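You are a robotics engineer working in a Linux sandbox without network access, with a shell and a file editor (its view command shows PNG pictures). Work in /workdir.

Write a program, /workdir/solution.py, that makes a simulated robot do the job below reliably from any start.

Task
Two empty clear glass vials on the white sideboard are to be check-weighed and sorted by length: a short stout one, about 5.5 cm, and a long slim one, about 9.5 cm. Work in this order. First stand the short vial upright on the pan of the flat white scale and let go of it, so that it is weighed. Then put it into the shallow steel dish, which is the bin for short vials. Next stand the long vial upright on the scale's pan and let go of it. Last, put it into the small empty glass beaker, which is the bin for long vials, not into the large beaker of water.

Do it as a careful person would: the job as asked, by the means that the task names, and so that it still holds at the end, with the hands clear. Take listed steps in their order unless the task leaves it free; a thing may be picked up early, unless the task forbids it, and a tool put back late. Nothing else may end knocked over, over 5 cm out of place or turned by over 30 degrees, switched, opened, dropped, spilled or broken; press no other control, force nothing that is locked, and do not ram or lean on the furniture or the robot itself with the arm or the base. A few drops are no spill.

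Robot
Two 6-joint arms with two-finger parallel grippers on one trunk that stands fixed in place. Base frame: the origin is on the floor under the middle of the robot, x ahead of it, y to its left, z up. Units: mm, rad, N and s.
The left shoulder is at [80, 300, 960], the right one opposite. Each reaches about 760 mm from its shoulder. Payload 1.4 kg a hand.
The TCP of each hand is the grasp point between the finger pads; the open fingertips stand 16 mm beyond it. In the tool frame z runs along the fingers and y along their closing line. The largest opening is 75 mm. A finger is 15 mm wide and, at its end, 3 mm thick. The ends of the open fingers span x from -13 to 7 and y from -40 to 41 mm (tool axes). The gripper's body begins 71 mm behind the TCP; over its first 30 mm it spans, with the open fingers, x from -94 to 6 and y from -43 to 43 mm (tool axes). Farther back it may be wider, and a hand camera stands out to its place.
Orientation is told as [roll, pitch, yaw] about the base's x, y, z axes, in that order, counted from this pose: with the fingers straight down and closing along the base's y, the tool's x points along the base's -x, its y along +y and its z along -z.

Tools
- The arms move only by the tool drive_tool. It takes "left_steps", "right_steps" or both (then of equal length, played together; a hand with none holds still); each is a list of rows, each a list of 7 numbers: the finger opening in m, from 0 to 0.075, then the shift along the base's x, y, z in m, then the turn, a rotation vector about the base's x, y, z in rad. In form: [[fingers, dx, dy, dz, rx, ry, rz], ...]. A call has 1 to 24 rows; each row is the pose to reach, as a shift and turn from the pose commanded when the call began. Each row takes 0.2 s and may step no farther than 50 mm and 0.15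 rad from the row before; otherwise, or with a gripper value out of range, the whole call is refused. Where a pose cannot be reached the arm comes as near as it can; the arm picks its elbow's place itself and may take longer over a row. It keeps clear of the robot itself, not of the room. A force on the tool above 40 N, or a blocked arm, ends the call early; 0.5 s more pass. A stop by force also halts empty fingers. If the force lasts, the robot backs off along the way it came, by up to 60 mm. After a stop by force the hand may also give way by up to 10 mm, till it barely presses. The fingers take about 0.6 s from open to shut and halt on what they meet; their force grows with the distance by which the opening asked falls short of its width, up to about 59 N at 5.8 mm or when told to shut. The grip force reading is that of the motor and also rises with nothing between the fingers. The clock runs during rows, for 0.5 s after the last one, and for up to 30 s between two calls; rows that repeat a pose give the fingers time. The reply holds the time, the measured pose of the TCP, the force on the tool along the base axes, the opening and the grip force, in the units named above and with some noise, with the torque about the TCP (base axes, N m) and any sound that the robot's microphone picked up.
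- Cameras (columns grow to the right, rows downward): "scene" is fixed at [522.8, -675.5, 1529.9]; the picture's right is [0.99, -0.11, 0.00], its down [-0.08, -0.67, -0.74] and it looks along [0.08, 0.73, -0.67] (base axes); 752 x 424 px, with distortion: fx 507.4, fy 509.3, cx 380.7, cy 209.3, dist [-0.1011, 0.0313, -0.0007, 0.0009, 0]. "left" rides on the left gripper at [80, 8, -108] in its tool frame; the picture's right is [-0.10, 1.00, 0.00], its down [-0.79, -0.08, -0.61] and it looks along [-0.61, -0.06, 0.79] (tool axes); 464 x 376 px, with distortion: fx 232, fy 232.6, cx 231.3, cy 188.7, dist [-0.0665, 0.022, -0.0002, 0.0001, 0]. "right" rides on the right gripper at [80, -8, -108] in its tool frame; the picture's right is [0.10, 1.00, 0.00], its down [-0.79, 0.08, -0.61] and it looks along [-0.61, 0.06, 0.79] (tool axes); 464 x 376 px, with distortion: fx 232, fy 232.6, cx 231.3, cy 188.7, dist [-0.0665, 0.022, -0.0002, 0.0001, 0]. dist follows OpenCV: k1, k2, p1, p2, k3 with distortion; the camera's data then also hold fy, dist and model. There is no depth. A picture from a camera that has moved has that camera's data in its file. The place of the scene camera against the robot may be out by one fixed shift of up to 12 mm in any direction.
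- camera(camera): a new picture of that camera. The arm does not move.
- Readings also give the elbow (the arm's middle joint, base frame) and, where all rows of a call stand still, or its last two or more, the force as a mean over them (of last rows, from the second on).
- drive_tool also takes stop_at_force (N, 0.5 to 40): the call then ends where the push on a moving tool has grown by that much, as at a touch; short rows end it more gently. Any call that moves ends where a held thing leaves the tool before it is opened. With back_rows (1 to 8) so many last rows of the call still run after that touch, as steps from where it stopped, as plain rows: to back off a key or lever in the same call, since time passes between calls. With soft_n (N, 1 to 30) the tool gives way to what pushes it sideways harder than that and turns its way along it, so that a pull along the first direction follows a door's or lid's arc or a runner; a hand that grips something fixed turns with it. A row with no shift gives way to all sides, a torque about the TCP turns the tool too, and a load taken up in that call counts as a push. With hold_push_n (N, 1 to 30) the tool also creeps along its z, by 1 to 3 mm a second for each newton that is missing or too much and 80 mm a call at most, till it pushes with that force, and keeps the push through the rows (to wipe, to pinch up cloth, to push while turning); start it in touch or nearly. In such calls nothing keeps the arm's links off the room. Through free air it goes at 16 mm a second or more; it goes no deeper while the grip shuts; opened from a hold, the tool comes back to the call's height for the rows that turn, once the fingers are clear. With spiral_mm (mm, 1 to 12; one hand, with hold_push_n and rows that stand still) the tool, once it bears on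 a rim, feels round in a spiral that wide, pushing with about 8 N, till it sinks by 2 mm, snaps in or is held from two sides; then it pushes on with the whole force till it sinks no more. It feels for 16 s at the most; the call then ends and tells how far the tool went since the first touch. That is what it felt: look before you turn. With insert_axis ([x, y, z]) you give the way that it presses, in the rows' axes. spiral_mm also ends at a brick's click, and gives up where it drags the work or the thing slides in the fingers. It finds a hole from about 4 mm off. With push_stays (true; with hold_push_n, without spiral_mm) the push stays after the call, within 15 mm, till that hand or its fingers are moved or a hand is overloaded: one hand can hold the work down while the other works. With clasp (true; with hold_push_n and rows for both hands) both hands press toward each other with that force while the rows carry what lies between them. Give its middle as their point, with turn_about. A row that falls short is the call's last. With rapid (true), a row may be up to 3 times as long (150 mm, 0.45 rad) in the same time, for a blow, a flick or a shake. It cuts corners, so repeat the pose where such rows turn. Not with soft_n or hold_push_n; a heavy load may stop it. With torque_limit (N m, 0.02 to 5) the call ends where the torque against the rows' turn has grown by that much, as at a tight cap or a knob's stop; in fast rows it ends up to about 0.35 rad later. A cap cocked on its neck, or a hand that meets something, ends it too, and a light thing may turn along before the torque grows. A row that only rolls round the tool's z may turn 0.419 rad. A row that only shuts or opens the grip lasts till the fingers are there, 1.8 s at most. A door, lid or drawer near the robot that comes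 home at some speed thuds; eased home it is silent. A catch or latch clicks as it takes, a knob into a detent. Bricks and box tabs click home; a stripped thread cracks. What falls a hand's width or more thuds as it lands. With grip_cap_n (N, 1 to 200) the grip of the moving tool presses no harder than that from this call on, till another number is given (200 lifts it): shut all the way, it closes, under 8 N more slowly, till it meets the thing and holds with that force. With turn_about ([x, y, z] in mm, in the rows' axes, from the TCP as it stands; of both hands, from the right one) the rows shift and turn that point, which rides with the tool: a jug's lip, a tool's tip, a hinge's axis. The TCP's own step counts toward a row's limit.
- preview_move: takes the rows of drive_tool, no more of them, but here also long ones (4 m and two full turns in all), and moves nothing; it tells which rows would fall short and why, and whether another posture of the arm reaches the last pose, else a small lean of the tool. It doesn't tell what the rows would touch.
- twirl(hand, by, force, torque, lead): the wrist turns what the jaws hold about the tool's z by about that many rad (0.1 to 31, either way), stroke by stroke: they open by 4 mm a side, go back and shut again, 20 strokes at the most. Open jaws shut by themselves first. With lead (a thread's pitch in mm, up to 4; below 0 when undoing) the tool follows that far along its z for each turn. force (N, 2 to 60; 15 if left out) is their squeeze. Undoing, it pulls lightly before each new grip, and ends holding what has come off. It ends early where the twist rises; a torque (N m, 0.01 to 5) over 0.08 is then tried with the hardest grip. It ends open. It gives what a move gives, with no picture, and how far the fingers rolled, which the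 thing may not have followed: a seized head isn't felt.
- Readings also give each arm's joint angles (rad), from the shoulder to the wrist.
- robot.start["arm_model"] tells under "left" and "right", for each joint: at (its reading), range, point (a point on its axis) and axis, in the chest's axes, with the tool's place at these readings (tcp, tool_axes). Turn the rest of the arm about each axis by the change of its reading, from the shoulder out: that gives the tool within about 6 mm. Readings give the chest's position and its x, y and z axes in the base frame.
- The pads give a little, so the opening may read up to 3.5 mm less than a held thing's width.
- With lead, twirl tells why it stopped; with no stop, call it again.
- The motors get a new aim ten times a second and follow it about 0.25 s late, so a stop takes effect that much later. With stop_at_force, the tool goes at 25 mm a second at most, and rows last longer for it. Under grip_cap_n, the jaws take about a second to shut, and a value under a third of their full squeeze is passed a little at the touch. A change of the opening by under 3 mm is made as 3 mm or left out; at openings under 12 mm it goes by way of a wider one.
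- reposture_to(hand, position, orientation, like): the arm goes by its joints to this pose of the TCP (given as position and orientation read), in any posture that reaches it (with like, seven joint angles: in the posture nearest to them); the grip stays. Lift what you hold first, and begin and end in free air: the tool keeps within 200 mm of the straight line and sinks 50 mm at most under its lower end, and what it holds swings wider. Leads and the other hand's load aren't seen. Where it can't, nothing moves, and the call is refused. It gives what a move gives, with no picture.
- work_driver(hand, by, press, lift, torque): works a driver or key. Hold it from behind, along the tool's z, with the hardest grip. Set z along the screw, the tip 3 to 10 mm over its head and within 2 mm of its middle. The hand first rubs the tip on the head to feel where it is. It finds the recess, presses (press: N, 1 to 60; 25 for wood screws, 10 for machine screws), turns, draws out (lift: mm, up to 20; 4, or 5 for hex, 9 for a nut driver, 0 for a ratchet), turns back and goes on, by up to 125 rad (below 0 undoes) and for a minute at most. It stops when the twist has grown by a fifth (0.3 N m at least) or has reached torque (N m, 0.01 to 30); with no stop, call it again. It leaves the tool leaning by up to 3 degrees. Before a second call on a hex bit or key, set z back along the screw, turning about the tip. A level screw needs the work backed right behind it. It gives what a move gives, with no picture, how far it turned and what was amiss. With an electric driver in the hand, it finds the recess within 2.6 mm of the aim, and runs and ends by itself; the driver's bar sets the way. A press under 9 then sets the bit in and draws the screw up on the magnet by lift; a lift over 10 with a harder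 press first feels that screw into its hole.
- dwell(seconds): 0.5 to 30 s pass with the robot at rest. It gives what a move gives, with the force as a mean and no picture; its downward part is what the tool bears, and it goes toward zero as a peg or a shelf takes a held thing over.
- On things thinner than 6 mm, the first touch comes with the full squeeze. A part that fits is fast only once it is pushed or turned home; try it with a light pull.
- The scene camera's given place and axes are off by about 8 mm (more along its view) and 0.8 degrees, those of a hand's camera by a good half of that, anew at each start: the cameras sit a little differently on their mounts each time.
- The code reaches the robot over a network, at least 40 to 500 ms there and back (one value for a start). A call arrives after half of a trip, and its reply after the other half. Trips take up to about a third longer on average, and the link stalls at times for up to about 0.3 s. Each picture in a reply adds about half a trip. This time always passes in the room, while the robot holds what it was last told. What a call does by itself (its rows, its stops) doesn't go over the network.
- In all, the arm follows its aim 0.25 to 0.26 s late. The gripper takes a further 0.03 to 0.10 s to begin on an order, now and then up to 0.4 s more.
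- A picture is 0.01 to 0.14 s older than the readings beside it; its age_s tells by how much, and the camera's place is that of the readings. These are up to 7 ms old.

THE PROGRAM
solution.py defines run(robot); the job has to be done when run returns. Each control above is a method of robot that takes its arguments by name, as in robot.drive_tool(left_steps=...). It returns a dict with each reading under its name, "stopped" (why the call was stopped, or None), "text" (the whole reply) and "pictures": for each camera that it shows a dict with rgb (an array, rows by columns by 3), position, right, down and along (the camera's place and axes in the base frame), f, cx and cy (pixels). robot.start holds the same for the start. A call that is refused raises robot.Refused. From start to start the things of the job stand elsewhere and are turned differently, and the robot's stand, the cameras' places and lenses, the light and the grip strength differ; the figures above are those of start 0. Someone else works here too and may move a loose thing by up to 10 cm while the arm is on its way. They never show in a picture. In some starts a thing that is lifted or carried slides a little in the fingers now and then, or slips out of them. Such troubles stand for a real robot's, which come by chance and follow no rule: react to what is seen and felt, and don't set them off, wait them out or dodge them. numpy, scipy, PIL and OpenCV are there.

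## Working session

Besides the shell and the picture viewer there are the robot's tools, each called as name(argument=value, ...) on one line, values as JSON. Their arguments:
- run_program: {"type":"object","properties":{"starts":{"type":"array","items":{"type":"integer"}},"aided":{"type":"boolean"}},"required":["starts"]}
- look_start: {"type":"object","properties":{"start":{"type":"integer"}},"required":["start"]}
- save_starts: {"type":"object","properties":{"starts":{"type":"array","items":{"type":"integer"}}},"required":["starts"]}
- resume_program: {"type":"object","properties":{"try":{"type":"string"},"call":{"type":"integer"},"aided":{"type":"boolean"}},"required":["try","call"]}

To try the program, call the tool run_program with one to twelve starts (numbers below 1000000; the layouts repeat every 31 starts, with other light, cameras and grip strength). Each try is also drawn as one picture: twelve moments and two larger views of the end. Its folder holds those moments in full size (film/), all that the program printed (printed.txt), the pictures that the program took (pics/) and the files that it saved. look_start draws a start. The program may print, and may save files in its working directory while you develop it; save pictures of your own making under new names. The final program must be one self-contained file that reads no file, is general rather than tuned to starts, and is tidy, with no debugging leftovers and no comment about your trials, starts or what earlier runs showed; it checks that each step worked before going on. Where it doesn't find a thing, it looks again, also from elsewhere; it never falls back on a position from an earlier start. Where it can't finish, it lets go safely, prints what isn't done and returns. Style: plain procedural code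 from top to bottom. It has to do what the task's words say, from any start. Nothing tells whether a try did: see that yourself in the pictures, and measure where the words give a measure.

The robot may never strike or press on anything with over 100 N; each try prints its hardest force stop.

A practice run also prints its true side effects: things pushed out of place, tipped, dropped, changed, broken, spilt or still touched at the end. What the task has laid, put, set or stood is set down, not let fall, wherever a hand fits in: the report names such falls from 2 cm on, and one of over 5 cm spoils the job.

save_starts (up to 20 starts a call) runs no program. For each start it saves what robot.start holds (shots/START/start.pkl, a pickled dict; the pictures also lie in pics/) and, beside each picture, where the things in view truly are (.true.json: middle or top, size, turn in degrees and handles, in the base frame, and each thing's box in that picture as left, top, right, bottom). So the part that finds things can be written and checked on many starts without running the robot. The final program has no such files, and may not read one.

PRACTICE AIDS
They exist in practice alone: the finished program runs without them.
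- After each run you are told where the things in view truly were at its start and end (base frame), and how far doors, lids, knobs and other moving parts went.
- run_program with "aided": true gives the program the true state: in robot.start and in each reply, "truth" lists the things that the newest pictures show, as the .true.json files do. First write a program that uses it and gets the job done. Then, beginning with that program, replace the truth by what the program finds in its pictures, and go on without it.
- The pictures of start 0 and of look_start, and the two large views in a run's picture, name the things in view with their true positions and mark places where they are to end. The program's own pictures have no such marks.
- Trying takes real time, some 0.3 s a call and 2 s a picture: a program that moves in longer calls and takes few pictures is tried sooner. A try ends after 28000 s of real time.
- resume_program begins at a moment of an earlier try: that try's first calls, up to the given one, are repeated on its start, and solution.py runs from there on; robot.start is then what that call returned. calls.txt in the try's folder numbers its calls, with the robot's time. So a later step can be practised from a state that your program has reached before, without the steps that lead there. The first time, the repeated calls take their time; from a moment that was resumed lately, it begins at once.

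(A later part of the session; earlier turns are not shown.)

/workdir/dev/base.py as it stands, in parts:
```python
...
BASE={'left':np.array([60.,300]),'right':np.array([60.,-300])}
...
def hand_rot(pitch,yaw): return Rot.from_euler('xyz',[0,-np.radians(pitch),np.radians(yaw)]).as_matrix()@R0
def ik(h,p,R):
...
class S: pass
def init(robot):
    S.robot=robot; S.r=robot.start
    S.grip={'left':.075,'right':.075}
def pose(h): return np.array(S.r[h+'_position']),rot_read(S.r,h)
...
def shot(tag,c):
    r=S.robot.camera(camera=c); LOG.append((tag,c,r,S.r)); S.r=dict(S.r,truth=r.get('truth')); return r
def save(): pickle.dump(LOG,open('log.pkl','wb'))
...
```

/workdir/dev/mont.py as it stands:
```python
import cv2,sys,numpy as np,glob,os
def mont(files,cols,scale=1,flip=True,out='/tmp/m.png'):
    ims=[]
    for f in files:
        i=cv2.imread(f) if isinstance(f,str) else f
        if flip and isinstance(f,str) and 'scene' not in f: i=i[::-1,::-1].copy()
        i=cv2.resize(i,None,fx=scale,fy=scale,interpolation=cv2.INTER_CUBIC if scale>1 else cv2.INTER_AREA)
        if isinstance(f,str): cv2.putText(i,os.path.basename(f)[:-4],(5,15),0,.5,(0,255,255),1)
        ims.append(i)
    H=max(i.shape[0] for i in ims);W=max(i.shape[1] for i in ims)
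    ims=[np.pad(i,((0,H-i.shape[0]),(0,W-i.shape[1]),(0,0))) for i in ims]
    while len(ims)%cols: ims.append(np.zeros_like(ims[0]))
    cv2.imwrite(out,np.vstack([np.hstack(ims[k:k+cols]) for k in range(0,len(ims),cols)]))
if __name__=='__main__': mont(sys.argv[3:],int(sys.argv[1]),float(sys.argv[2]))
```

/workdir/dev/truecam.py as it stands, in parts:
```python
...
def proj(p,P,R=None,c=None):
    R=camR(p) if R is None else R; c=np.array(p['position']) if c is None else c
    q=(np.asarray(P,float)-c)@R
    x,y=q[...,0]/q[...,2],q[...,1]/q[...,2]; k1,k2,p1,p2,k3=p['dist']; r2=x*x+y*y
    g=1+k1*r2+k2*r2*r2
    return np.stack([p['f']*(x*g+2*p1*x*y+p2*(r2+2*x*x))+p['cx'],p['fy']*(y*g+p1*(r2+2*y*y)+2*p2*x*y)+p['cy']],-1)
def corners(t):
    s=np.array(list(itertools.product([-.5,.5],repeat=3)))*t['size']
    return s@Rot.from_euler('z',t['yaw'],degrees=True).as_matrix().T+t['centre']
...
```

run_program(starts=[1,2], aided=true)

```text
start 1: the program ran to its end; ended at 49 s after 48 calls; force stops 0; side effects: none; picture: runs/004_start1/film.png
truly, at the start (base frame, mm): short glass vial middle [585.0, 95.0, 827.0], turned 41.0 degrees; kitchen scale pan top [698.0, -20.0, 818.0], turned -90.0 degrees; return dish top [656.0, 242.0, 804.0], turned 95.0 degrees; slim glass vial middle [578.0, -251.0, 847.0], turned 152.0 degrees; small beaker middle [823.0, -187.0, 836.0], turned 22.0 degrees; steel dish middle [656.0, 242.0, 811.0], turned 95.0 degrees; kitchen scale tare button middle [594.0, -75.0, 819.0], slid to -0.0 (shut 0.0, open 2.0); citrus stock bottle middle [730.0, -340.0, 862.0], turned -90.0 degrees; cleaner lid middle [696.0, 450.0, 918.0], turned to -0.0 degrees (shut 0.0, open 105.0); stock bottle cap middle [730.0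, -340.0, 918.0], turned -90.0 degrees; ultrasonic cleaner middle [700.0, 450.0, 857.0], turned -90.0 degrees; amber stock bottle middle [730.0, -440.0, 862.0], turned -90.0 degrees; stock bottle cap middle [730.0, -440.0, 918.0], turned -90.0 degrees; kitchen scale middle [680.0, -20.0, 809.0], turned -90.0 degrees; large beaker middle [650.0, 640.0, 862.0], turned -90.0 degrees; top sideboard drawer middle [662.0, 50.0, 630.0], slid to 0.0 (shut 0.0, open 308.0)
truly, at the end (base frame, mm): short glass vial middle [585.0, 95.0, 827.0], turned 41.0 degrees; kitchen scale pan top [698.0, -20.0, 818.0], turned -90.0 degrees; return dish top [656.0, 242.0, 804.0], turned 95.0 degrees; slim glass vial middle [701.0, -21.0, 865.0], turned 170.0 degrees; small beaker middle [823.0, -187.0, 836.0], turned 22.0 degrees; kitchen scale tare button middle [594.0, -75.0, 819.0], slid to -0.0 (shut 0.0, open 2.0); kitchen scale middle [680.0, -20.0, 809.0], turned -90.0 degrees; steel dish middle [656.0, 242.0, 811.0], turned 95.0 degrees; top sideboard drawer middle [662.0, 50.0, 630.0], slid to 0.0 (shut 0.0, open 308.0); stock bottle cap middle [730.0, -340.0, 918.0], turned -90.0 degrees; citrus stock bottle middle [730.0, -340.0, 862.0], turned -90.0 degrees; cleaner lid middle [696.0, 450.0, 918.0], turned to -0.0 degrees (shut 0.0, open 105.0); ultrasonic cleaner middle [700.0, 450.0, 857.0], turned -90.0 degrees; large beaker middle [650.0, 640.0, 862.0], turned -90.0 degrees; cleaner plug middle [938.0, 260.0, 950.0], turned -90.0 degrees; ultrasonic cleaner cord middle [880.0, 317.0, 824.0]
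truly, parts that move: kitchen scale tare button slides from 0 (shut) to 2 (open) mm: -0 at the start, -0 to -0 on the way, -0 at the end; cleaner lid turns from 0 (shut) to 105 (open) degrees: -0 at the start, -0 to -0 on the way, -0 at the end; top sideboard drawer slides from 0 (shut) to 308 (open) mm: 0 at the start, 0 to 0 on the way, 0 at the end
with the tool turned by [0.087, -0.524, 0.0] rad about the base axes)
up r t 28.9 to [671. -32. 968.] err [  4.5   0.1 -12.1] [-0.1  0.   0.2] F [10.7, 4.7, -0.6] w 23.8 12.7 
pan r t 30.2 to [698. -20. 903.] err [-1.4 -3.9 14.7] [ 0.7 -0.8 -0.2] F [-8.4, -2.6, 0.2] w 23.8 12.9 
pan r t 31.1 to [698. -20. 903.] err [-1.5 -2.2 16.8] [ 0.7 -1.  -0.1] F [-2.5, -1.9, -0.6] w 23.8 12.8  right hand out of reach, approached as far as the arm can: row 1 (row 1: the arm is stretched; short by 16.0 mm and 0.017 rad)
   TRUE [697.0, -23.0, 897.0] yaw 170.0 tilt 2 [849.0, 944.0] in tool [18.9 -1.  12.8] d [  0.5  -0.8 -22.8] readyaw 23.0
0 [696.3, -22.5, 913.0] [1.4, 0.8, -1.1] [-0.01, -0.02, 0.0] [842.0, 937.0] 1
1 [694.6, -22.8, 899.4] [8.5, 4.1, -2.7] [-0.05, 0.05, 0.0] [827.0, 922.0] 1
2 [693.6, -23.4, 892.4] [-3.8, -1.9, -2.6] [0.03, -0.03, -0.05] [822.0, 916.0] 1
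3 [693.7, -23.7, 889.1] [-6.9, -2.3, -1.5] [0.06, -0.04, 0.02] [819.0, 913.0] 1
4 [694.6, -23.1, 889.6] [8.9, 3.3, -0.4] [-0.05, 0.07, 0.03] [818.0, 912.0] 1
5 [694.5, -22.9, 888.8] [-1.3, -0.9, -1.8] [0.0, -0.04, 0.02] [818.0, 912.0] 1
6 [696.2, -22.1, 888.9] [7.1, 3.8, 0.2] [-0.03, 0.08, 0.0] [818.0, 912.0] 1
7 [696.8, -21.5, 889.0] [8.1, 3.4, 0.1] [-0.04, 0.08, 0.03] [818.0, 912.0] 1
8 [697.1, -21.3, 888.1] [-6.4, -3.7, -0.1] [0.04, -0.08, 0.0] [818.0, 912.0] 2
9 [697.7, -20.8, 888.5] [6.8, 2.8, 1.2] [-0.05, 0.08, 0.0] [818.0, 913.0] 2
10 [698.3, -20.7, 888.6] [9.3, 3.4, 2.0] [-0.01, 0.11, -0.01] [818.0, 913.0] 2
   TRUE [699.0, -21.0, 865.0] yaw 170.0 tilt 2 [818.0, 913.0] in tool [19.5 -0.7 13.3] d [  0.7  -0.3 -23.6] readyaw 23.0
open r t 43.7 to [698. -21. 889.] err [ 0.1 -0.4 -0.1] [0. 0. 0.] F [1.2, 0.2, -0.5] w 23.8 13.0 
   TRUE [699.0, -21.0, 865.0] yaw 170.0 tilt 2 [818.0, 913.0] in tool [19.4 -0.3 13.3] d [  0.6   0.1 -23.5] readyaw 23.0
open r t 45.0 to [698. -21. 888.] err [0.1 0.2 0.3] [0. 0. 0.] F [0.3, 0.7, -0.5] w 39.8 0.1 
   TRUE [701.0, -21.0, 865.0] yaw 170.0 tilt 0 [818.0, 912.0] in tool [18.7 -1.2 14.9] d [  2.5  -0.1 -23.8] readyaw 23.0
open r t 46.3 to [698. -21. 889.] err [-0.1  0.3  0. ] [0. 0. 0.] F [4.5, 2.0, 0.1] w 74.8 0.0 
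   TRUE [701.0, -21.0, 865.0] yaw 170.0 tilt 0 [818.0, 912.0] in tool [18.7 -1.5 14.9] d [  2.6  -0.4 -23.8] readyaw 23.0
back r t 47.9 to [643. -44. 913.] err [ -3.3  -1.7 -11.6] [-0.5  1.4 -0.1] F [7.6, 3.2, 0.7] w 74.8 0.1 
   TRUE [701.0, -21.0, 865.0] yaw 170.0 tilt 0 [818.0, 912.0] in tool [-10.   -1.9  74.7] d [ 61.2  24.8 -36.4] readyaw 23.0

start 2: the program ran to its end; ended at 48 s after 49 calls; force stops 0; side effects: none; picture: runs/004_start2/film.png
truly, at the start (base frame, mm): short glass vial middle [650.0, 92.0, 827.0], turned -12.0 degrees; kitchen scale pan top [648.0, -20.0, 818.0], turned -90.0 degrees; return dish top [616.0, 253.0, 804.0], turned 83.0 degrees; slim glass vial middle [513.0, -245.0, 847.0], turned -162.0 degrees; small beaker middle [613.0, -157.0, 836.0], turned 65.0 degrees; steel dish middle [616.0, 253.0, 811.0], turned 83.0 degrees; kitchen scale tare button middle [544.0, -75.0, 819.0], slid to -0.0 (shut 0.0, open 2.0); cleaner lid middle [646.0, 450.0, 918.0], turned to -0.0 degrees (shut 0.0, open 105.0); ultrasonic cleaner middle [650.0, 450.0, 857.0], turned -90.0 degrees; stock bottle cap middle [680.0, -440.0, 918.0], turned -90.0 degrees; kitchen scale middle [630.0, -20.0, 809.0], turned -90.0 degrees; large beaker middle [600.0, 640.0, 862.0], turned -90.0 degrees; top sideboard drawer middle [612.0, 50.0, 630.0], slid to 0.0 (shut 0.0, open 308.0); ultrasonic cleaner cord middle [830.0, 317.0, 824.0]
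truly, at the end (base frame, mm): short glass vial middle [650.0, 92.0, 827.0], turned -12.0 degrees; kitchen scale pan top [648.0, -20.0, 818.0], turned -90.0 degrees; return dish top [616.0, 253.0, 804.0], turned 83.0 degrees; slim glass vial middle [633.0, -27.0, 827.0], turned 96.0 degrees; small beaker middle [619.0, -155.0, 836.0], turned 60.0 degrees; kitchen scale tare button middle [544.0, -75.0, 819.0], slid to -0.0 (shut 0.0, open 2.0); kitchen scale middle [630.0, -20.0, 809.0], turned -90.0 degrees; steel dish middle [616.0, 253.0, 811.0], turned 83.0 degrees; top sideboard drawer middle [612.0, 50.0, 630.0], slid to 0.0 (shut 0.0, open 308.0); cleaner lid middle [646.0, 450.0, 918.0], turned to -0.0 degrees (shut 0.0, open 105.0); ultrasonic cleaner middle [650.0, 450.0, 857.0], turned -90.0 degrees; large beaker middle [600.0, 640.0, 862.0], turned -90.0 degrees; cleaner plug middle [888.0, 260.0, 950.0], turned -90.0 degrees; ultrasonic cleaner cord middle [830.0, 317.0, 824.0]
truly, parts that move: kitchen scale tare button slides from 0 (shut) to 2 (open) mm: -0 at the start, -0 to -0 on the way, -0 at the end; cleaner lid turns from 0 (shut) to 105 (open) degrees: -0 at the start, -0 to -0 on the way, -0 at the end; top sideboard drawer slides from 0 (shut) to 308 (open) mm: 0 at the start, 0 to 0 on the way, 0 at the end
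 [ 13.2   4.8 -38.8] readyaw 16.0
10 15.098339988582495 every row is in reach
20 5.334190943806163 every row is in reach
30 -4.438911395489981 every row is in reach
up r t 29.5 to [621. -33. 968.] err [  3.3   0.7 -13. ] [-0.5  0.7 -0.1] F [5.1, 2.1, -1.2] w 17.3 12.4 
pan r t 30.7 to [648. -20. 903.] err [-2.7 -1.4 12.4] [ 0.5 -1.   0.1] F [-6.3, -2.8, -1.0] w 17.3 12.8 
pan r t 31.8 to [648. -20. 903.] err [0.8 0.2 4. ] [ 0.1 -0.3 -0.3] F [-6.6, -4.1, -0.9] w 17.3 12.7 
   TRUE [648.0, -23.0, 866.0] yaw -157.0 tilt 11 [818.0, 915.0] in tool [34.9 -2.5 21.6] d [ -0.8  -3.2 -41. ] readyaw 25.0
0 [648.9, -19.9, 906.9] [-3.8, -2.6, 1.5] [-0.06, 0.07, 0.04] [818.0, 915.0] 11
1 [649.7, -19.6, 906.9] [3.8, 0.5, 2.1] [-0.05, 0.12, 0.0] [818.0, 915.0] 11
2 [650.9, -18.8, 906.5] [0.1, 0.0, 3.1] [-0.02, 0.16, 0.04] [818.0, 915.0] 12
3 [652.5, -18.4, 906.3] [-1.3, -1.2, 2.7] [-0.08, 0.11, 0.0] [818.0, 915.0] 12
4 [653.1, -17.9, 906.2] [-0.7, -0.6, 4.6] [-0.07, 0.14, 0.01] [818.0, 915.0] 12
5 [653.9, -17.2, 906.2] [1.0, 0.2, 4.3] [-0.07, 0.14, 0.03] [818.0, 915.0] 13
6 [656.1, -16.7, 906.3] [2.8, 1.1, 3.6] [-0.1, 0.17, 0.0] [818.0, 915.0] 14
7 [657.0, -16.9, 906.2] [3.0, 2.8, 4.6] [-0.12, 0.15, 0.01] [818.0, 915.0] 14
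8 [657.8, -15.7, 905.8] [-0.6, -0.4, 3.6] [-0.05, 0.13, 0.04] [818.0, 914.0] 14
9 [659.2, -15.1, 905.7] [2.6, 0.7, 5.6] [-0.06, 0.17, 0.0] [818.0, 914.0] 15
10 [660.1, -14.7, 905.4] [-2.7, -1.7, 4.6] [-0.06, 0.14, 0.03] [818.0, 914.0] 15
   TRUE [662.0, -16.0, 866.0] yaw -157.0 tilt 15 [818.0, 914.0] in tool [33.4 -2.  21. ] d [  1.9  -1.3 -39.4] readyaw 25.0
open r t 43.2 to [660. -15. 905.] err [ -4.6  -2.7 -14.2] [-0.8  1.9 -0. ] F [-1.3, -0.6, 3.4] w 25.4 0.1 
   TRUE [633.0, -27.0, 827.0] yaw 96.0 tilt 90 [818.0, 836.0] in tool [67.3  0.8 13.9] d [-22.5  -9.6 -64.2] readyaw 25.0
open r t 44.5 to [656. -17. 891.] err [ -2.6  -0.9 -12.1] [-0.7  1.3 -0.1] F [0.0, -0.2, 1.5] w 40.3 0.1 
   TRUE [633.0, -27.0, 827.0] yaw 96.0 tilt 90 [818.0, 836.0] in tool [55.3  0.6 11.2] d [-19.9  -8.7 -52.1] readyaw 25.0
open r t 45.8 to [653. -18. 879.] err [-0.1  0.1 -0.1] [ 0.  -0.   0.1] F [-1.5, -0.3, 1.0] w 75.0 0.0 
   TRUE [633.0, -27.0, 827.0] yaw 96.0 tilt 90 [818.0, 836.0] in tool [55.2  0.5 11.1] d [-19.8  -8.8 -52. ] readyaw 25.0
back r t 47.5 to [594. -46. 913.] err [ -4.5  -1.7 -17. ] [-0.7  1.5 -0.3] F [4.0, 2.4, -0.8] w 75.0 0.0 
   TRUE [633.0, -27.0, 827.0] yaw 96.0 tilt 90 [818.0, 836.0] in tool [26.5 -0.1 79.9] d [ 43.7  20.5 -69. ] readyaw 25.0
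```

```bash
cd /workdir; head -28 runs/004_start1/printed.txt | cut -c1-260; head -24 runs/004_start2/printed.txt| cut -c1-260; cd runs/004_start1/pics; ls *right.png; python3 /workdir/dev/mont.py 4 0.9 $(ls *right.png | tail -n +2)
```

```text
up r t 2.0 to [ 400. -300.  960.] err [-0.7 -0.6 -0.9] [0.1 0.6 0.2] F [3.4, -1.2, 0.8] w 75.0 0.1 
a0 r t 3.9 to [ 498. -259.  950.] err [0.9 0.8 6.3] [ 0.4 -1.1 -0.2] F [0.1, -0.8, 2.2] w 75.0 0.0 
a1 r t 5.5 to [ 508. -258.  890.] err [-0.2 -0.1  0.9] [-0.3  0.3 -0.1] F [-0.3, -0.9, 1.8] w 75.0 0.1 
a2 r t 7.1 to [ 543. -254.  875.] err [-3.6 -0.6 -4.4] [-0.2  0.7  0. ] F [-4.1, -0.3, 0.9] w 75.0 0.1 
a2 r t 8.2 to [ 543. -254.  875.] err [ 0.4 -0.2 -0.6] [-0.1 -0.1  0.1] F [-3.7, -1.0, 0.7] w 75.0 0.0 
a3 r t 10.0 to [ 578. -251.  870.] err [3.3 0.6 1.2] [-0.  -1.   0.1] F [-2.7, -0.8, 0.3] w 75.0 0.0 
a3 r t 11.1 to [ 578. -251.  870.] err [ 0.7 -0.7 -1.6] [-0.1  0.1  0. ] F [-1.5, 0.0, 0.1] w 75.0 0.2 
   TRUE [578.0, -251.0, 847.0] yaw 152.0 tilt 0 [800.0, 894.0] in tool [17.9  0.8 11.8] d [ -0.7   0.7 -21.4] readyaw 6.0
grip r t 16.9 to [ 579. -252.  868.] err [-1.5  0.9 -0.9] [0.2 0.6 0. ] F [-1.7, -0.2, 0.6] w 23.8 12.6 
   TRUE [578.0, -250.0, 847.0] yaw 152.0 tilt 1 [800.0, 894.0] in tool [16.1  0.6 12.7] d [  0.8   0.8 -20.5] readyaw 5.0
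lift r t 18.9 to [ 578. -251.  920.] err [ -2.9   0.4 -10.4] [ 0.   1.4 -0.1] F [0.6, -0.7, -2.5] w 23.8 12.5 
   TRUE [575.0, -251.0, 889.0] yaw 152.0 tilt 1 [842.0, 936.0] in tool [16.7 -0.5 12.1] d [ -0.1  -0.4 -20.6] readyaw 5.0
pan r t 21.4 to [698. -20. 923.] err [-2.6 -6.9 11.7] [ 0.7 -1.4 -1.1] F [-7.1, -2.3, -1.3] w 23.8 13.0  right hand out of reach, approached as far as the arm can: row 8 (row 8: the arm is stretched; short by 8.0 mm and 0.0 rad)
pan r t 22.3 to [698. -20. 923.] err [-2.6 -5.8 10.4] [ 0.8 -1.3 -0.6] F [-4.7, -1.7, 1.1] w 23.8 12.6  right hand out of reach, approached as far as the arm can: row 1 (row 1: the arm is stretched; short by 11.0 mm and 0.035 rad)
   TRUE [696.0, -26.0, 911.0] yaw 169.0 tilt 2 [863.0, 958.0] in tool [18.4 -0.5 12.8] d [  0.6  -0.2 -22.4] readyaw 23.0
up r t 23.9 to [671. -32. 968.] err [ -0.4  -1.7 -14.7] [-0.7  1.2 -0.2] F [7.4, 3.5, -0.1] w 23.8 12.4 
far r t 26.0 to [ 772. -195.  965.] err [-3.4  2.4  9.4] [-0.4 -0.4  0.2] F [-9.0, -1.3, -0.3] w 23.8 13.1 
   TRUE [776.0, -190.0, 953.0] yaw 153.0 tilt 21 [905.0, 1001.0] in tool [18.8  1.2 12.6] d [  7.2   2.1 -21.4] readyaw 10.0
10 15.098339988582609 every row is in reach
20 5.334190943806163 every row is in reach
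30 -4.438911395489981 right hand would fall short: row 1 (row 1: the arm is stretched; short by 6.0 mm and 0.0 rad; no clear posture reaches the last pose from here; it does with the tool turned by [0.087, -0.524, 0.0] rad about the base axes)
up r t 28.9 to [671. -32. 968.] err [  4.5   0.1 -12.1] [-0.1  0.   0.2] F [10.7, 4.7, -0.6] w 23.8 12.7 
pan r t 30.2 to [698. -20. 903.] err [-1.4 -3.9 14.7] [ 0.7 -0.8 -0.2] F [-8.4, -2.6, 0.2] w 23.8 12.9 
pan r t 31.1 to [698. -20. 903.] err [-1.5 -2.2 16.8] [ 0.7 -1.  -0.1] F [-2.5, -1.9, -0.6] w 23.8 12.8  right hand out of reach, approached as far as the arm can: row 1 (row 1: the arm is stretched; short by 16.0 mm and 0.017 rad)
   TRUE [697.0, -23.0, 897.0] yaw 170.0 tilt 2 [849.0, 944.0] in tool [18.9 -1.  12.8] d [  0.5  -0.8 -22.8] readyaw 23.0
0 [696.3, -22.5, 913.0] [1.4, 0.8, -1.1] [-0.01, -0.02, 0.0] [842.0, 937.0] 1
1 [694.6, -22.8, 899.4] [8.5, 4.1, -2.7] [-0.05, 0.05, 0.0] [827.0, 922.0] 1
2 [693.6, -23.4, 892.4] [-3.8, -1.9, -2.6] [0.03, -0.03, -0.05] [822.0, 916.0] 1
up r t 2.0 to [ 400. -300.  960.] err [ 0.6 -0.8 -0.9] [-0.   0.7  0.1] F [3.9, -0.7, 0.7] w 75.0 0.0 
a0 r t 3.9 to [ 434. -255.  950.] err [-0.2  0.6 -0.4] [ 0.  -0.  -0.3] F [3.7, -1.4, 1.2] w 75.0 0.0 
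a1 r t 5.4 to [ 444. -253.  890.] err [0.7 1.1 6.1] [ 0.3 -0.9 -0. ] F [0.1, 0.1, 1.7] w 75.0 0.0 
a1 r t 6.4 to [ 444. -253.  890.] err [ 0.5  0.4 -0.6] [ 0.2 -0.3 -0.1] F [-0.1, 0.4, 2.1] w 75.0 0.1 
a2 r t 7.9 to [ 478. -249.  875.] err [-4.6  0.  -4.7] [-0.1  0.9  0.2] F [-4.4, -1.2, 1.5] w 75.0 0.0 
a2 r t 9.0 to [ 478. -249.  875.] err [ 0.1 -0.4 -0.8] [ 0.  -0.   0.2] F [-3.5, 0.7, 2.3] w 75.0 0.0 
a3 r t 10.7 to [ 513. -245.  870.] err [ 2.1 -0.1  3.6] [ 0.1 -1.   0.2] F [-4.2, -1.2, 0.5] w 75.0 0.0 
a3 r t 11.7 to [ 513. -245.  870.] err [ 0.5 -1.2  0.5] [-0.4 -0.  -0.2] F [-1.1, -0.8, 1.0] w 75.0 0.1 
   TRUE [513.0, -245.0, 847.0] yaw -162.0 tilt 0 [800.0, 894.0] in tool [19.4  1.4 13.2] d [ -0.5   1.2 -23.5] readyaw 7.0
grip r t 17.9 to [ 514. -246.  870.] err [-0.2  0.3 -1.2] [-0.   0.3 -0. ] F [-2.2, -1.2, 0.5] w 17.4 13.0 
   TRUE [513.0, -247.0, 848.0] yaw -175.0 tilt 5 [800.0, 895.0] in tool [17.6 -0.9 12. ] d [ -0.3  -1.1 -21.3] readyaw 7.0
lift r t 19.8 to [ 513. -245.  920.] err [ -3.3  -0.7 -11. ] [-0.2  1.4  0.1] F [-2.8, -0.1, -3.0] w 17.4 12.5 
   TRUE [510.0, -244.0, 872.0] yaw -175.0 tilt 10 [824.0, 920.0] in tool [29.5  1.7 22.4] d [  0.3   1.7 -37. ] readyaw 7.0
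pan r t 22.5 to [648. -20. 923.] err [ 3.3 -1.5 13.3] [ 0.9 -1.1 -0.6] F [-5.6, -3.1, -0.2] w 17.3 12.4 
pan r t 23.5 to [648. -20. 923.] err [ 0.8 -0.9  0.4] [-0.3  0.  -0. ] F [-5.4, -2.8, -1.3] w 17.3 12.4 
   TRUE [649.0, -24.0, 883.0] yaw -157.0 tilt 11 [834.0, 931.0] in tool [33.7 -2.7 22.3] d [  0.2  -3.1 -40.4] readyaw 26.0
up r t 25.0 to [621. -33. 968.] err [  0.5  -0.1 -13.5] [-0.9  1.4  0.2] F [6.1, 1.7, -0.2] w 17.3 12.2 
far r t 26.9 to [ 757. -119.  965.] err [-2.1  3.4 12.8] [ 0.3 -1.6  0.7] F [-15.5, -4.0, -1.1] w 17.3 12.4 
   TRUE [768.0, -111.0, 939.0] yaw -167.0 tilt 32 [894.0, 984.0] in tool [34.5  1.3 22.6] d [ 13.2   4.8 -38.8] readyaw 16.0
10 15.098339988582495 every row is in reach
20 5.334190943806163 every row is in reach
30 -4.438911395489981 every row is in reach
up r t 29.5 to [621. -33. 968.] err [  3.3   0.7 -13. ] [-0.5  0.7 -0.1] F [5.1, 2.1, -1.2] w 17.3 12.4 
pan r t 30.7 to [648. -20. 903.] err [-2.7 -1.4 12.4] [ 0.5 -1.   0.1] F [-6.3, -2.8, -1.0] w 17.3 12.8 
000_right.png
003_right.png
006_right.png
009_right.png
013_right.png
016_right.png
018_right.png
022_right.png
025_right.png
033_right.png
047_right.png
052_right.png
055_right.png
```

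View /tmp/m.png

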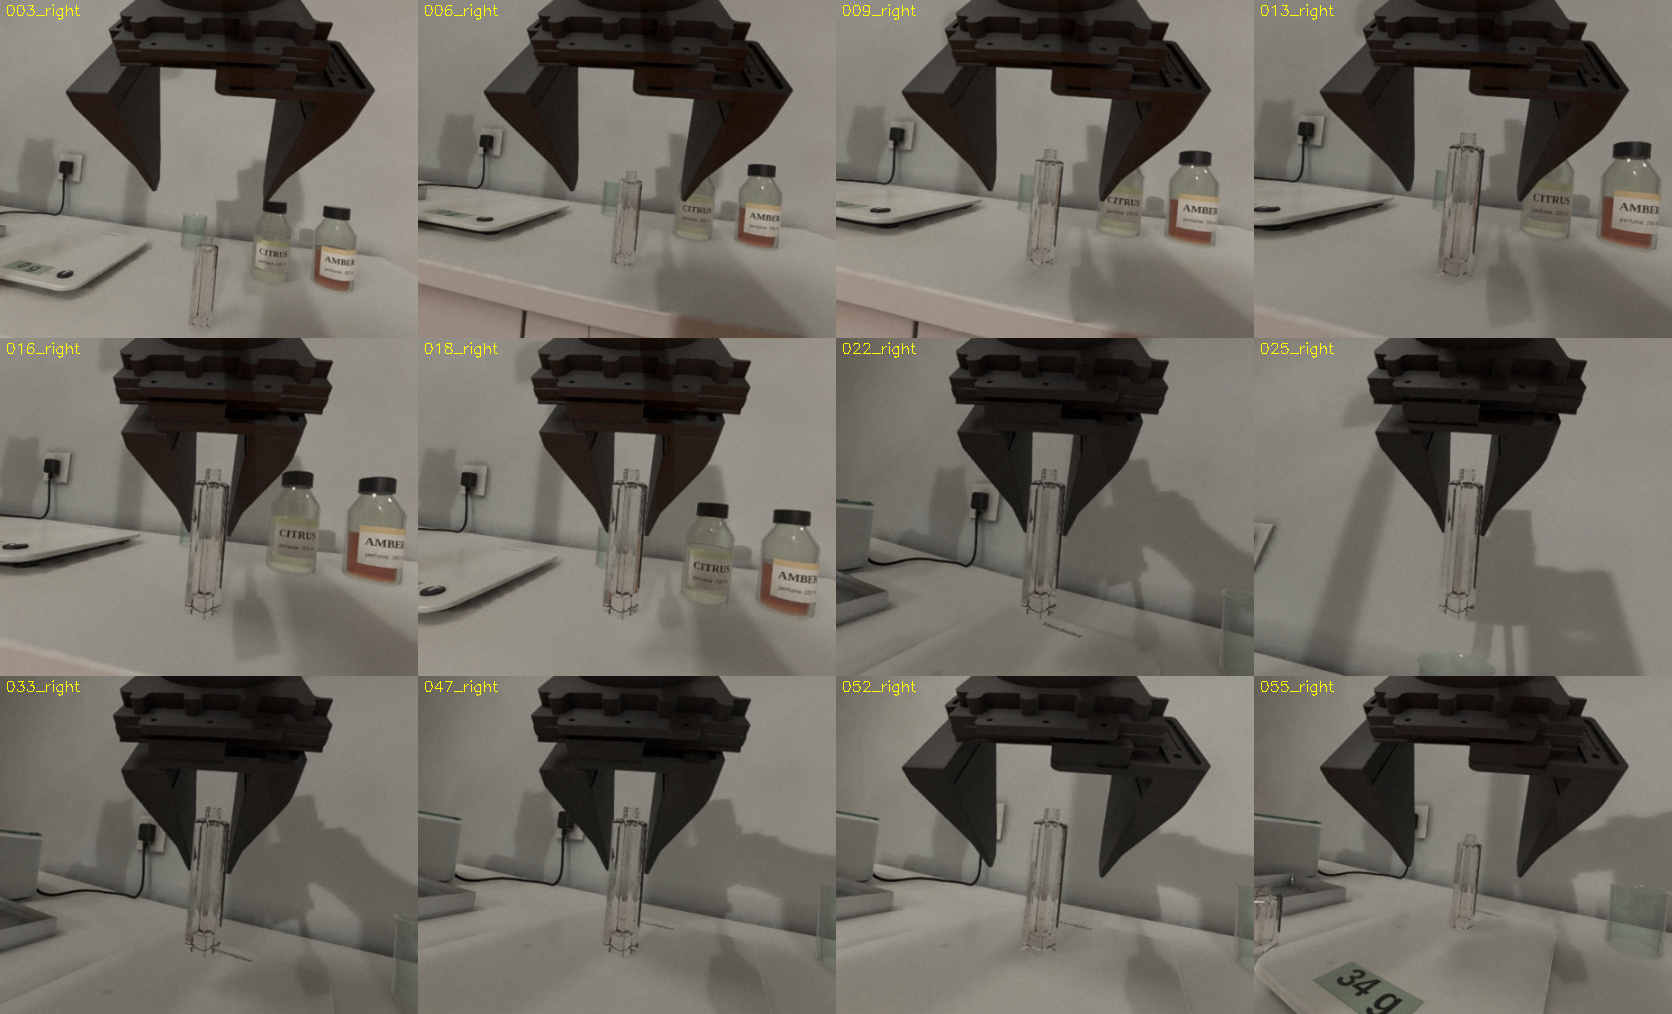

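```bash
cd /workdir
cat > dev/ortho.py <<'E'
import sys; sys.path.insert(0,'/workdir/dev')
from truecam import *
def ortho(p,x0,x1,y0,y1,z,res=1,R=None,c=None):
    X,Y=np.meshgrid(np.arange(x1,x0,-res),np.arange(y1,y0,-res),indexing='ij')
    u=proj(p,np.stack([X,Y,0*X+z],-1),R,c).astype(np.float32)
    return cv2.remap(p['rgb'],u[...,0],u[...,1],cv2.INTER_CUBIC)
def things(s):
    t={}
    for c in ['scene','left','right']:
        for x in json.load(open(f'/workdir/shots/{s}/pics/000_{c}.true.json'))['things']: t.setdefault(x['name'],x)
    return t
if __name__=='__main__':
    ims=[]
    for s in range(12):
        d=pickle.load(open(f'shots/{s}/start.pkl','rb')); c=things(s)['kitchen scale']['centre']
        o=ortho(d['pictures']['scene'],c[0]-220,c[0]+320,c[1]-480,c[1]+580,800,2)[...,::-1].copy()
        for n,t in things(s).items():
            if 'centre' in t and len(t.get('size',[]))==3:
                C=corners(t)[[0,2,6,4]]; cv2.polylines(o,[np.int32(np.c_[c[1]+580-C[:,1],c[0]+320-C[:,0]]/2)],True,(0,0,255),1)
        ims.append(o)
    cv2.imwrite('/tmp/m.png',np.vstack([np.hstack(ims[i:i+3]) for i in range(0,12,3)]))
E
python3 dev/ortho.py
```

```text
(no output)
```

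View /tmp/m.png

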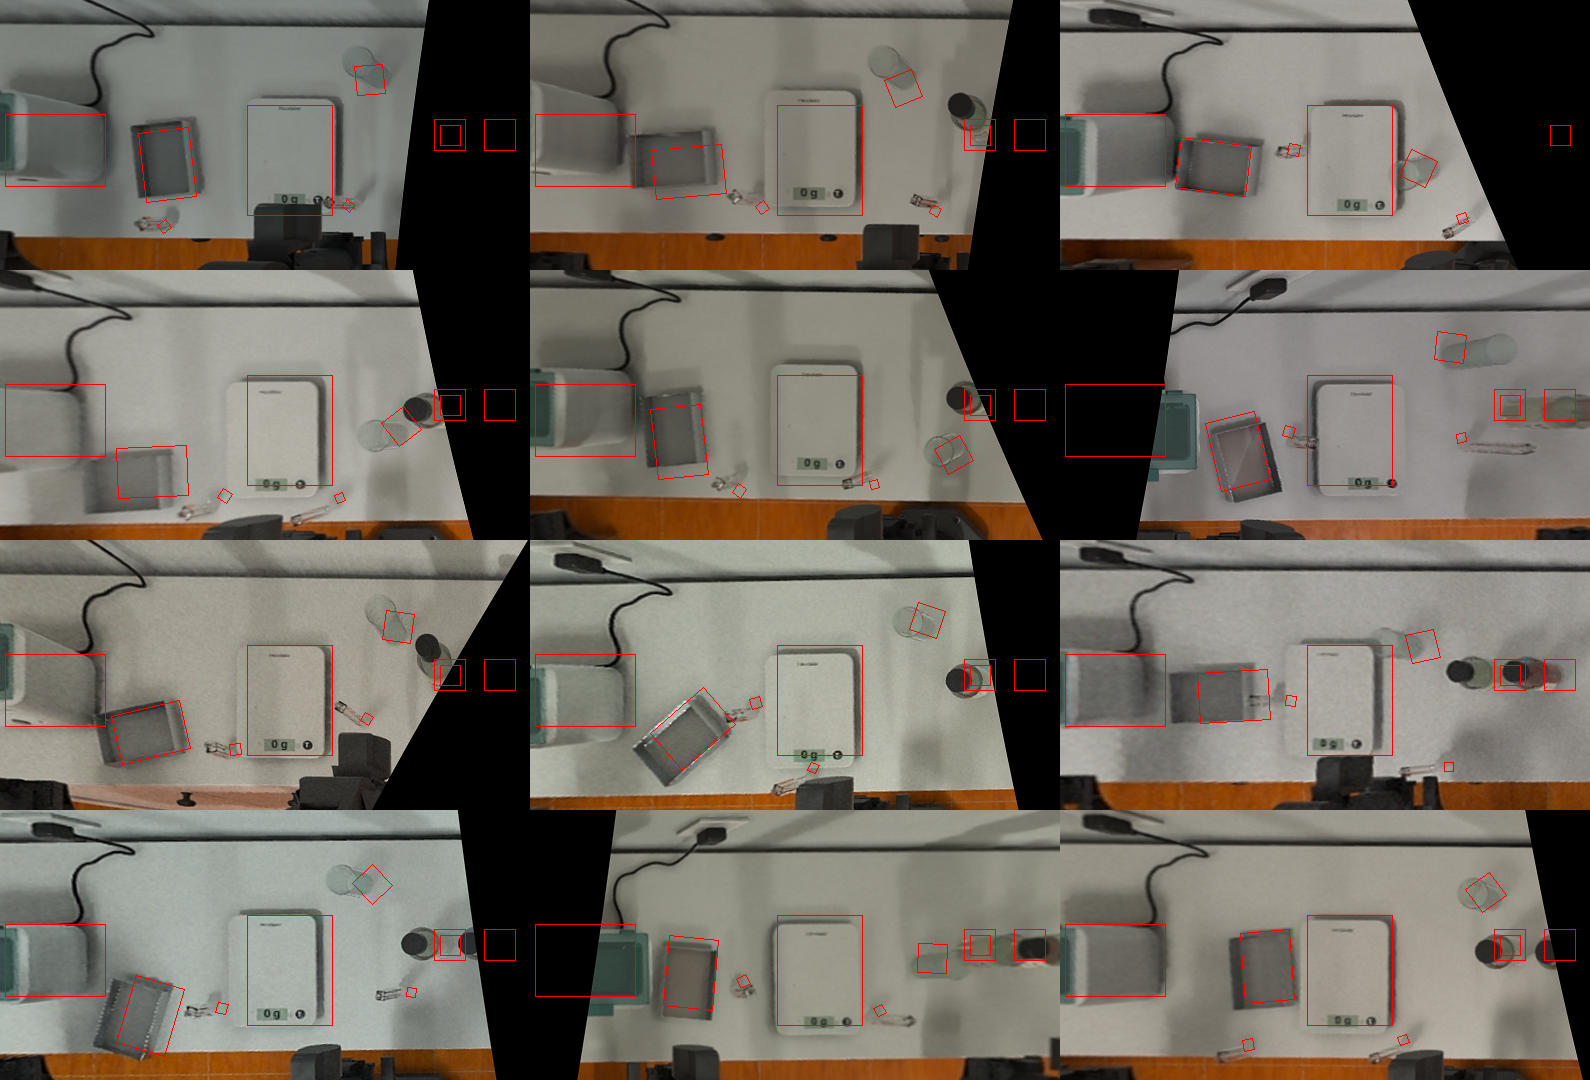

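```bash
cd /workdir; cat dev/base.py > solution.py; cat >> solution.py <<'E'
def run(robot):
    init(robot)
    cmd={h:pose(h) for h in BASE}; J=[]
    P=[(380,0,1040,20,0),(400,12,1090,25,0),(400,30,1090,25,0),(400,20,1000,25,-20),(480,25,970,40,0),(500,20,950,45,25),(520,10,960,50,-25),(600,25,970,55,0),(600,25,940,55,0),(640,10,960,62,0),(520,5,960,62,0),(400,12,1090,25,0)]
    for h,sg in (('right',1),('left',-1)):
        for k,(r,az,z,pi,dy) in enumerate(P+[(340,0,1000,10,0)]):
            p=np.r_[BASE[h]+r*np.array([np.cos(np.radians(az*sg)),np.sin(np.radians(az*sg))]),z]; R=hand_rot(pi,(az+dy)*sg)
            q,m=ik(h,p,R)
            if m<8 or abs(q[3])>1.5: print('skip',h,k,q,m); continue
            d=(p-cmd[h][0])/1000; w=Rot.from_matrix(R@cmd[h][1].T).as_rotvec()
            n=int(max(1,np.ceil(np.linalg.norm(d)*1000/35),np.ceil(np.linalg.norm(w)/.1)))
            S.r=robot.drive_tool(**{h+'_steps':[[.075 if k not in(2,11) else 0.002,*(d*min(1,(i+1)/n)),*(w*min(1,(i+1)/n))] for i in range(n+1)]})
            q0=ik(h,*cmd[h])[0]; cmd[h]=(p,R)
            print(h,k,'dq',np.degrees(q-q0).round(0),'lag',np.degrees(q-ik(h,*pose(h))[0]).round(2),*[l for l in S.r['text'].split('\n') if 'reach' in l])
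            if k<len(P): shot('%s%d'%(h,k),h)
    shot('end','scene')
    save()
E
```

```text
(no output)
```

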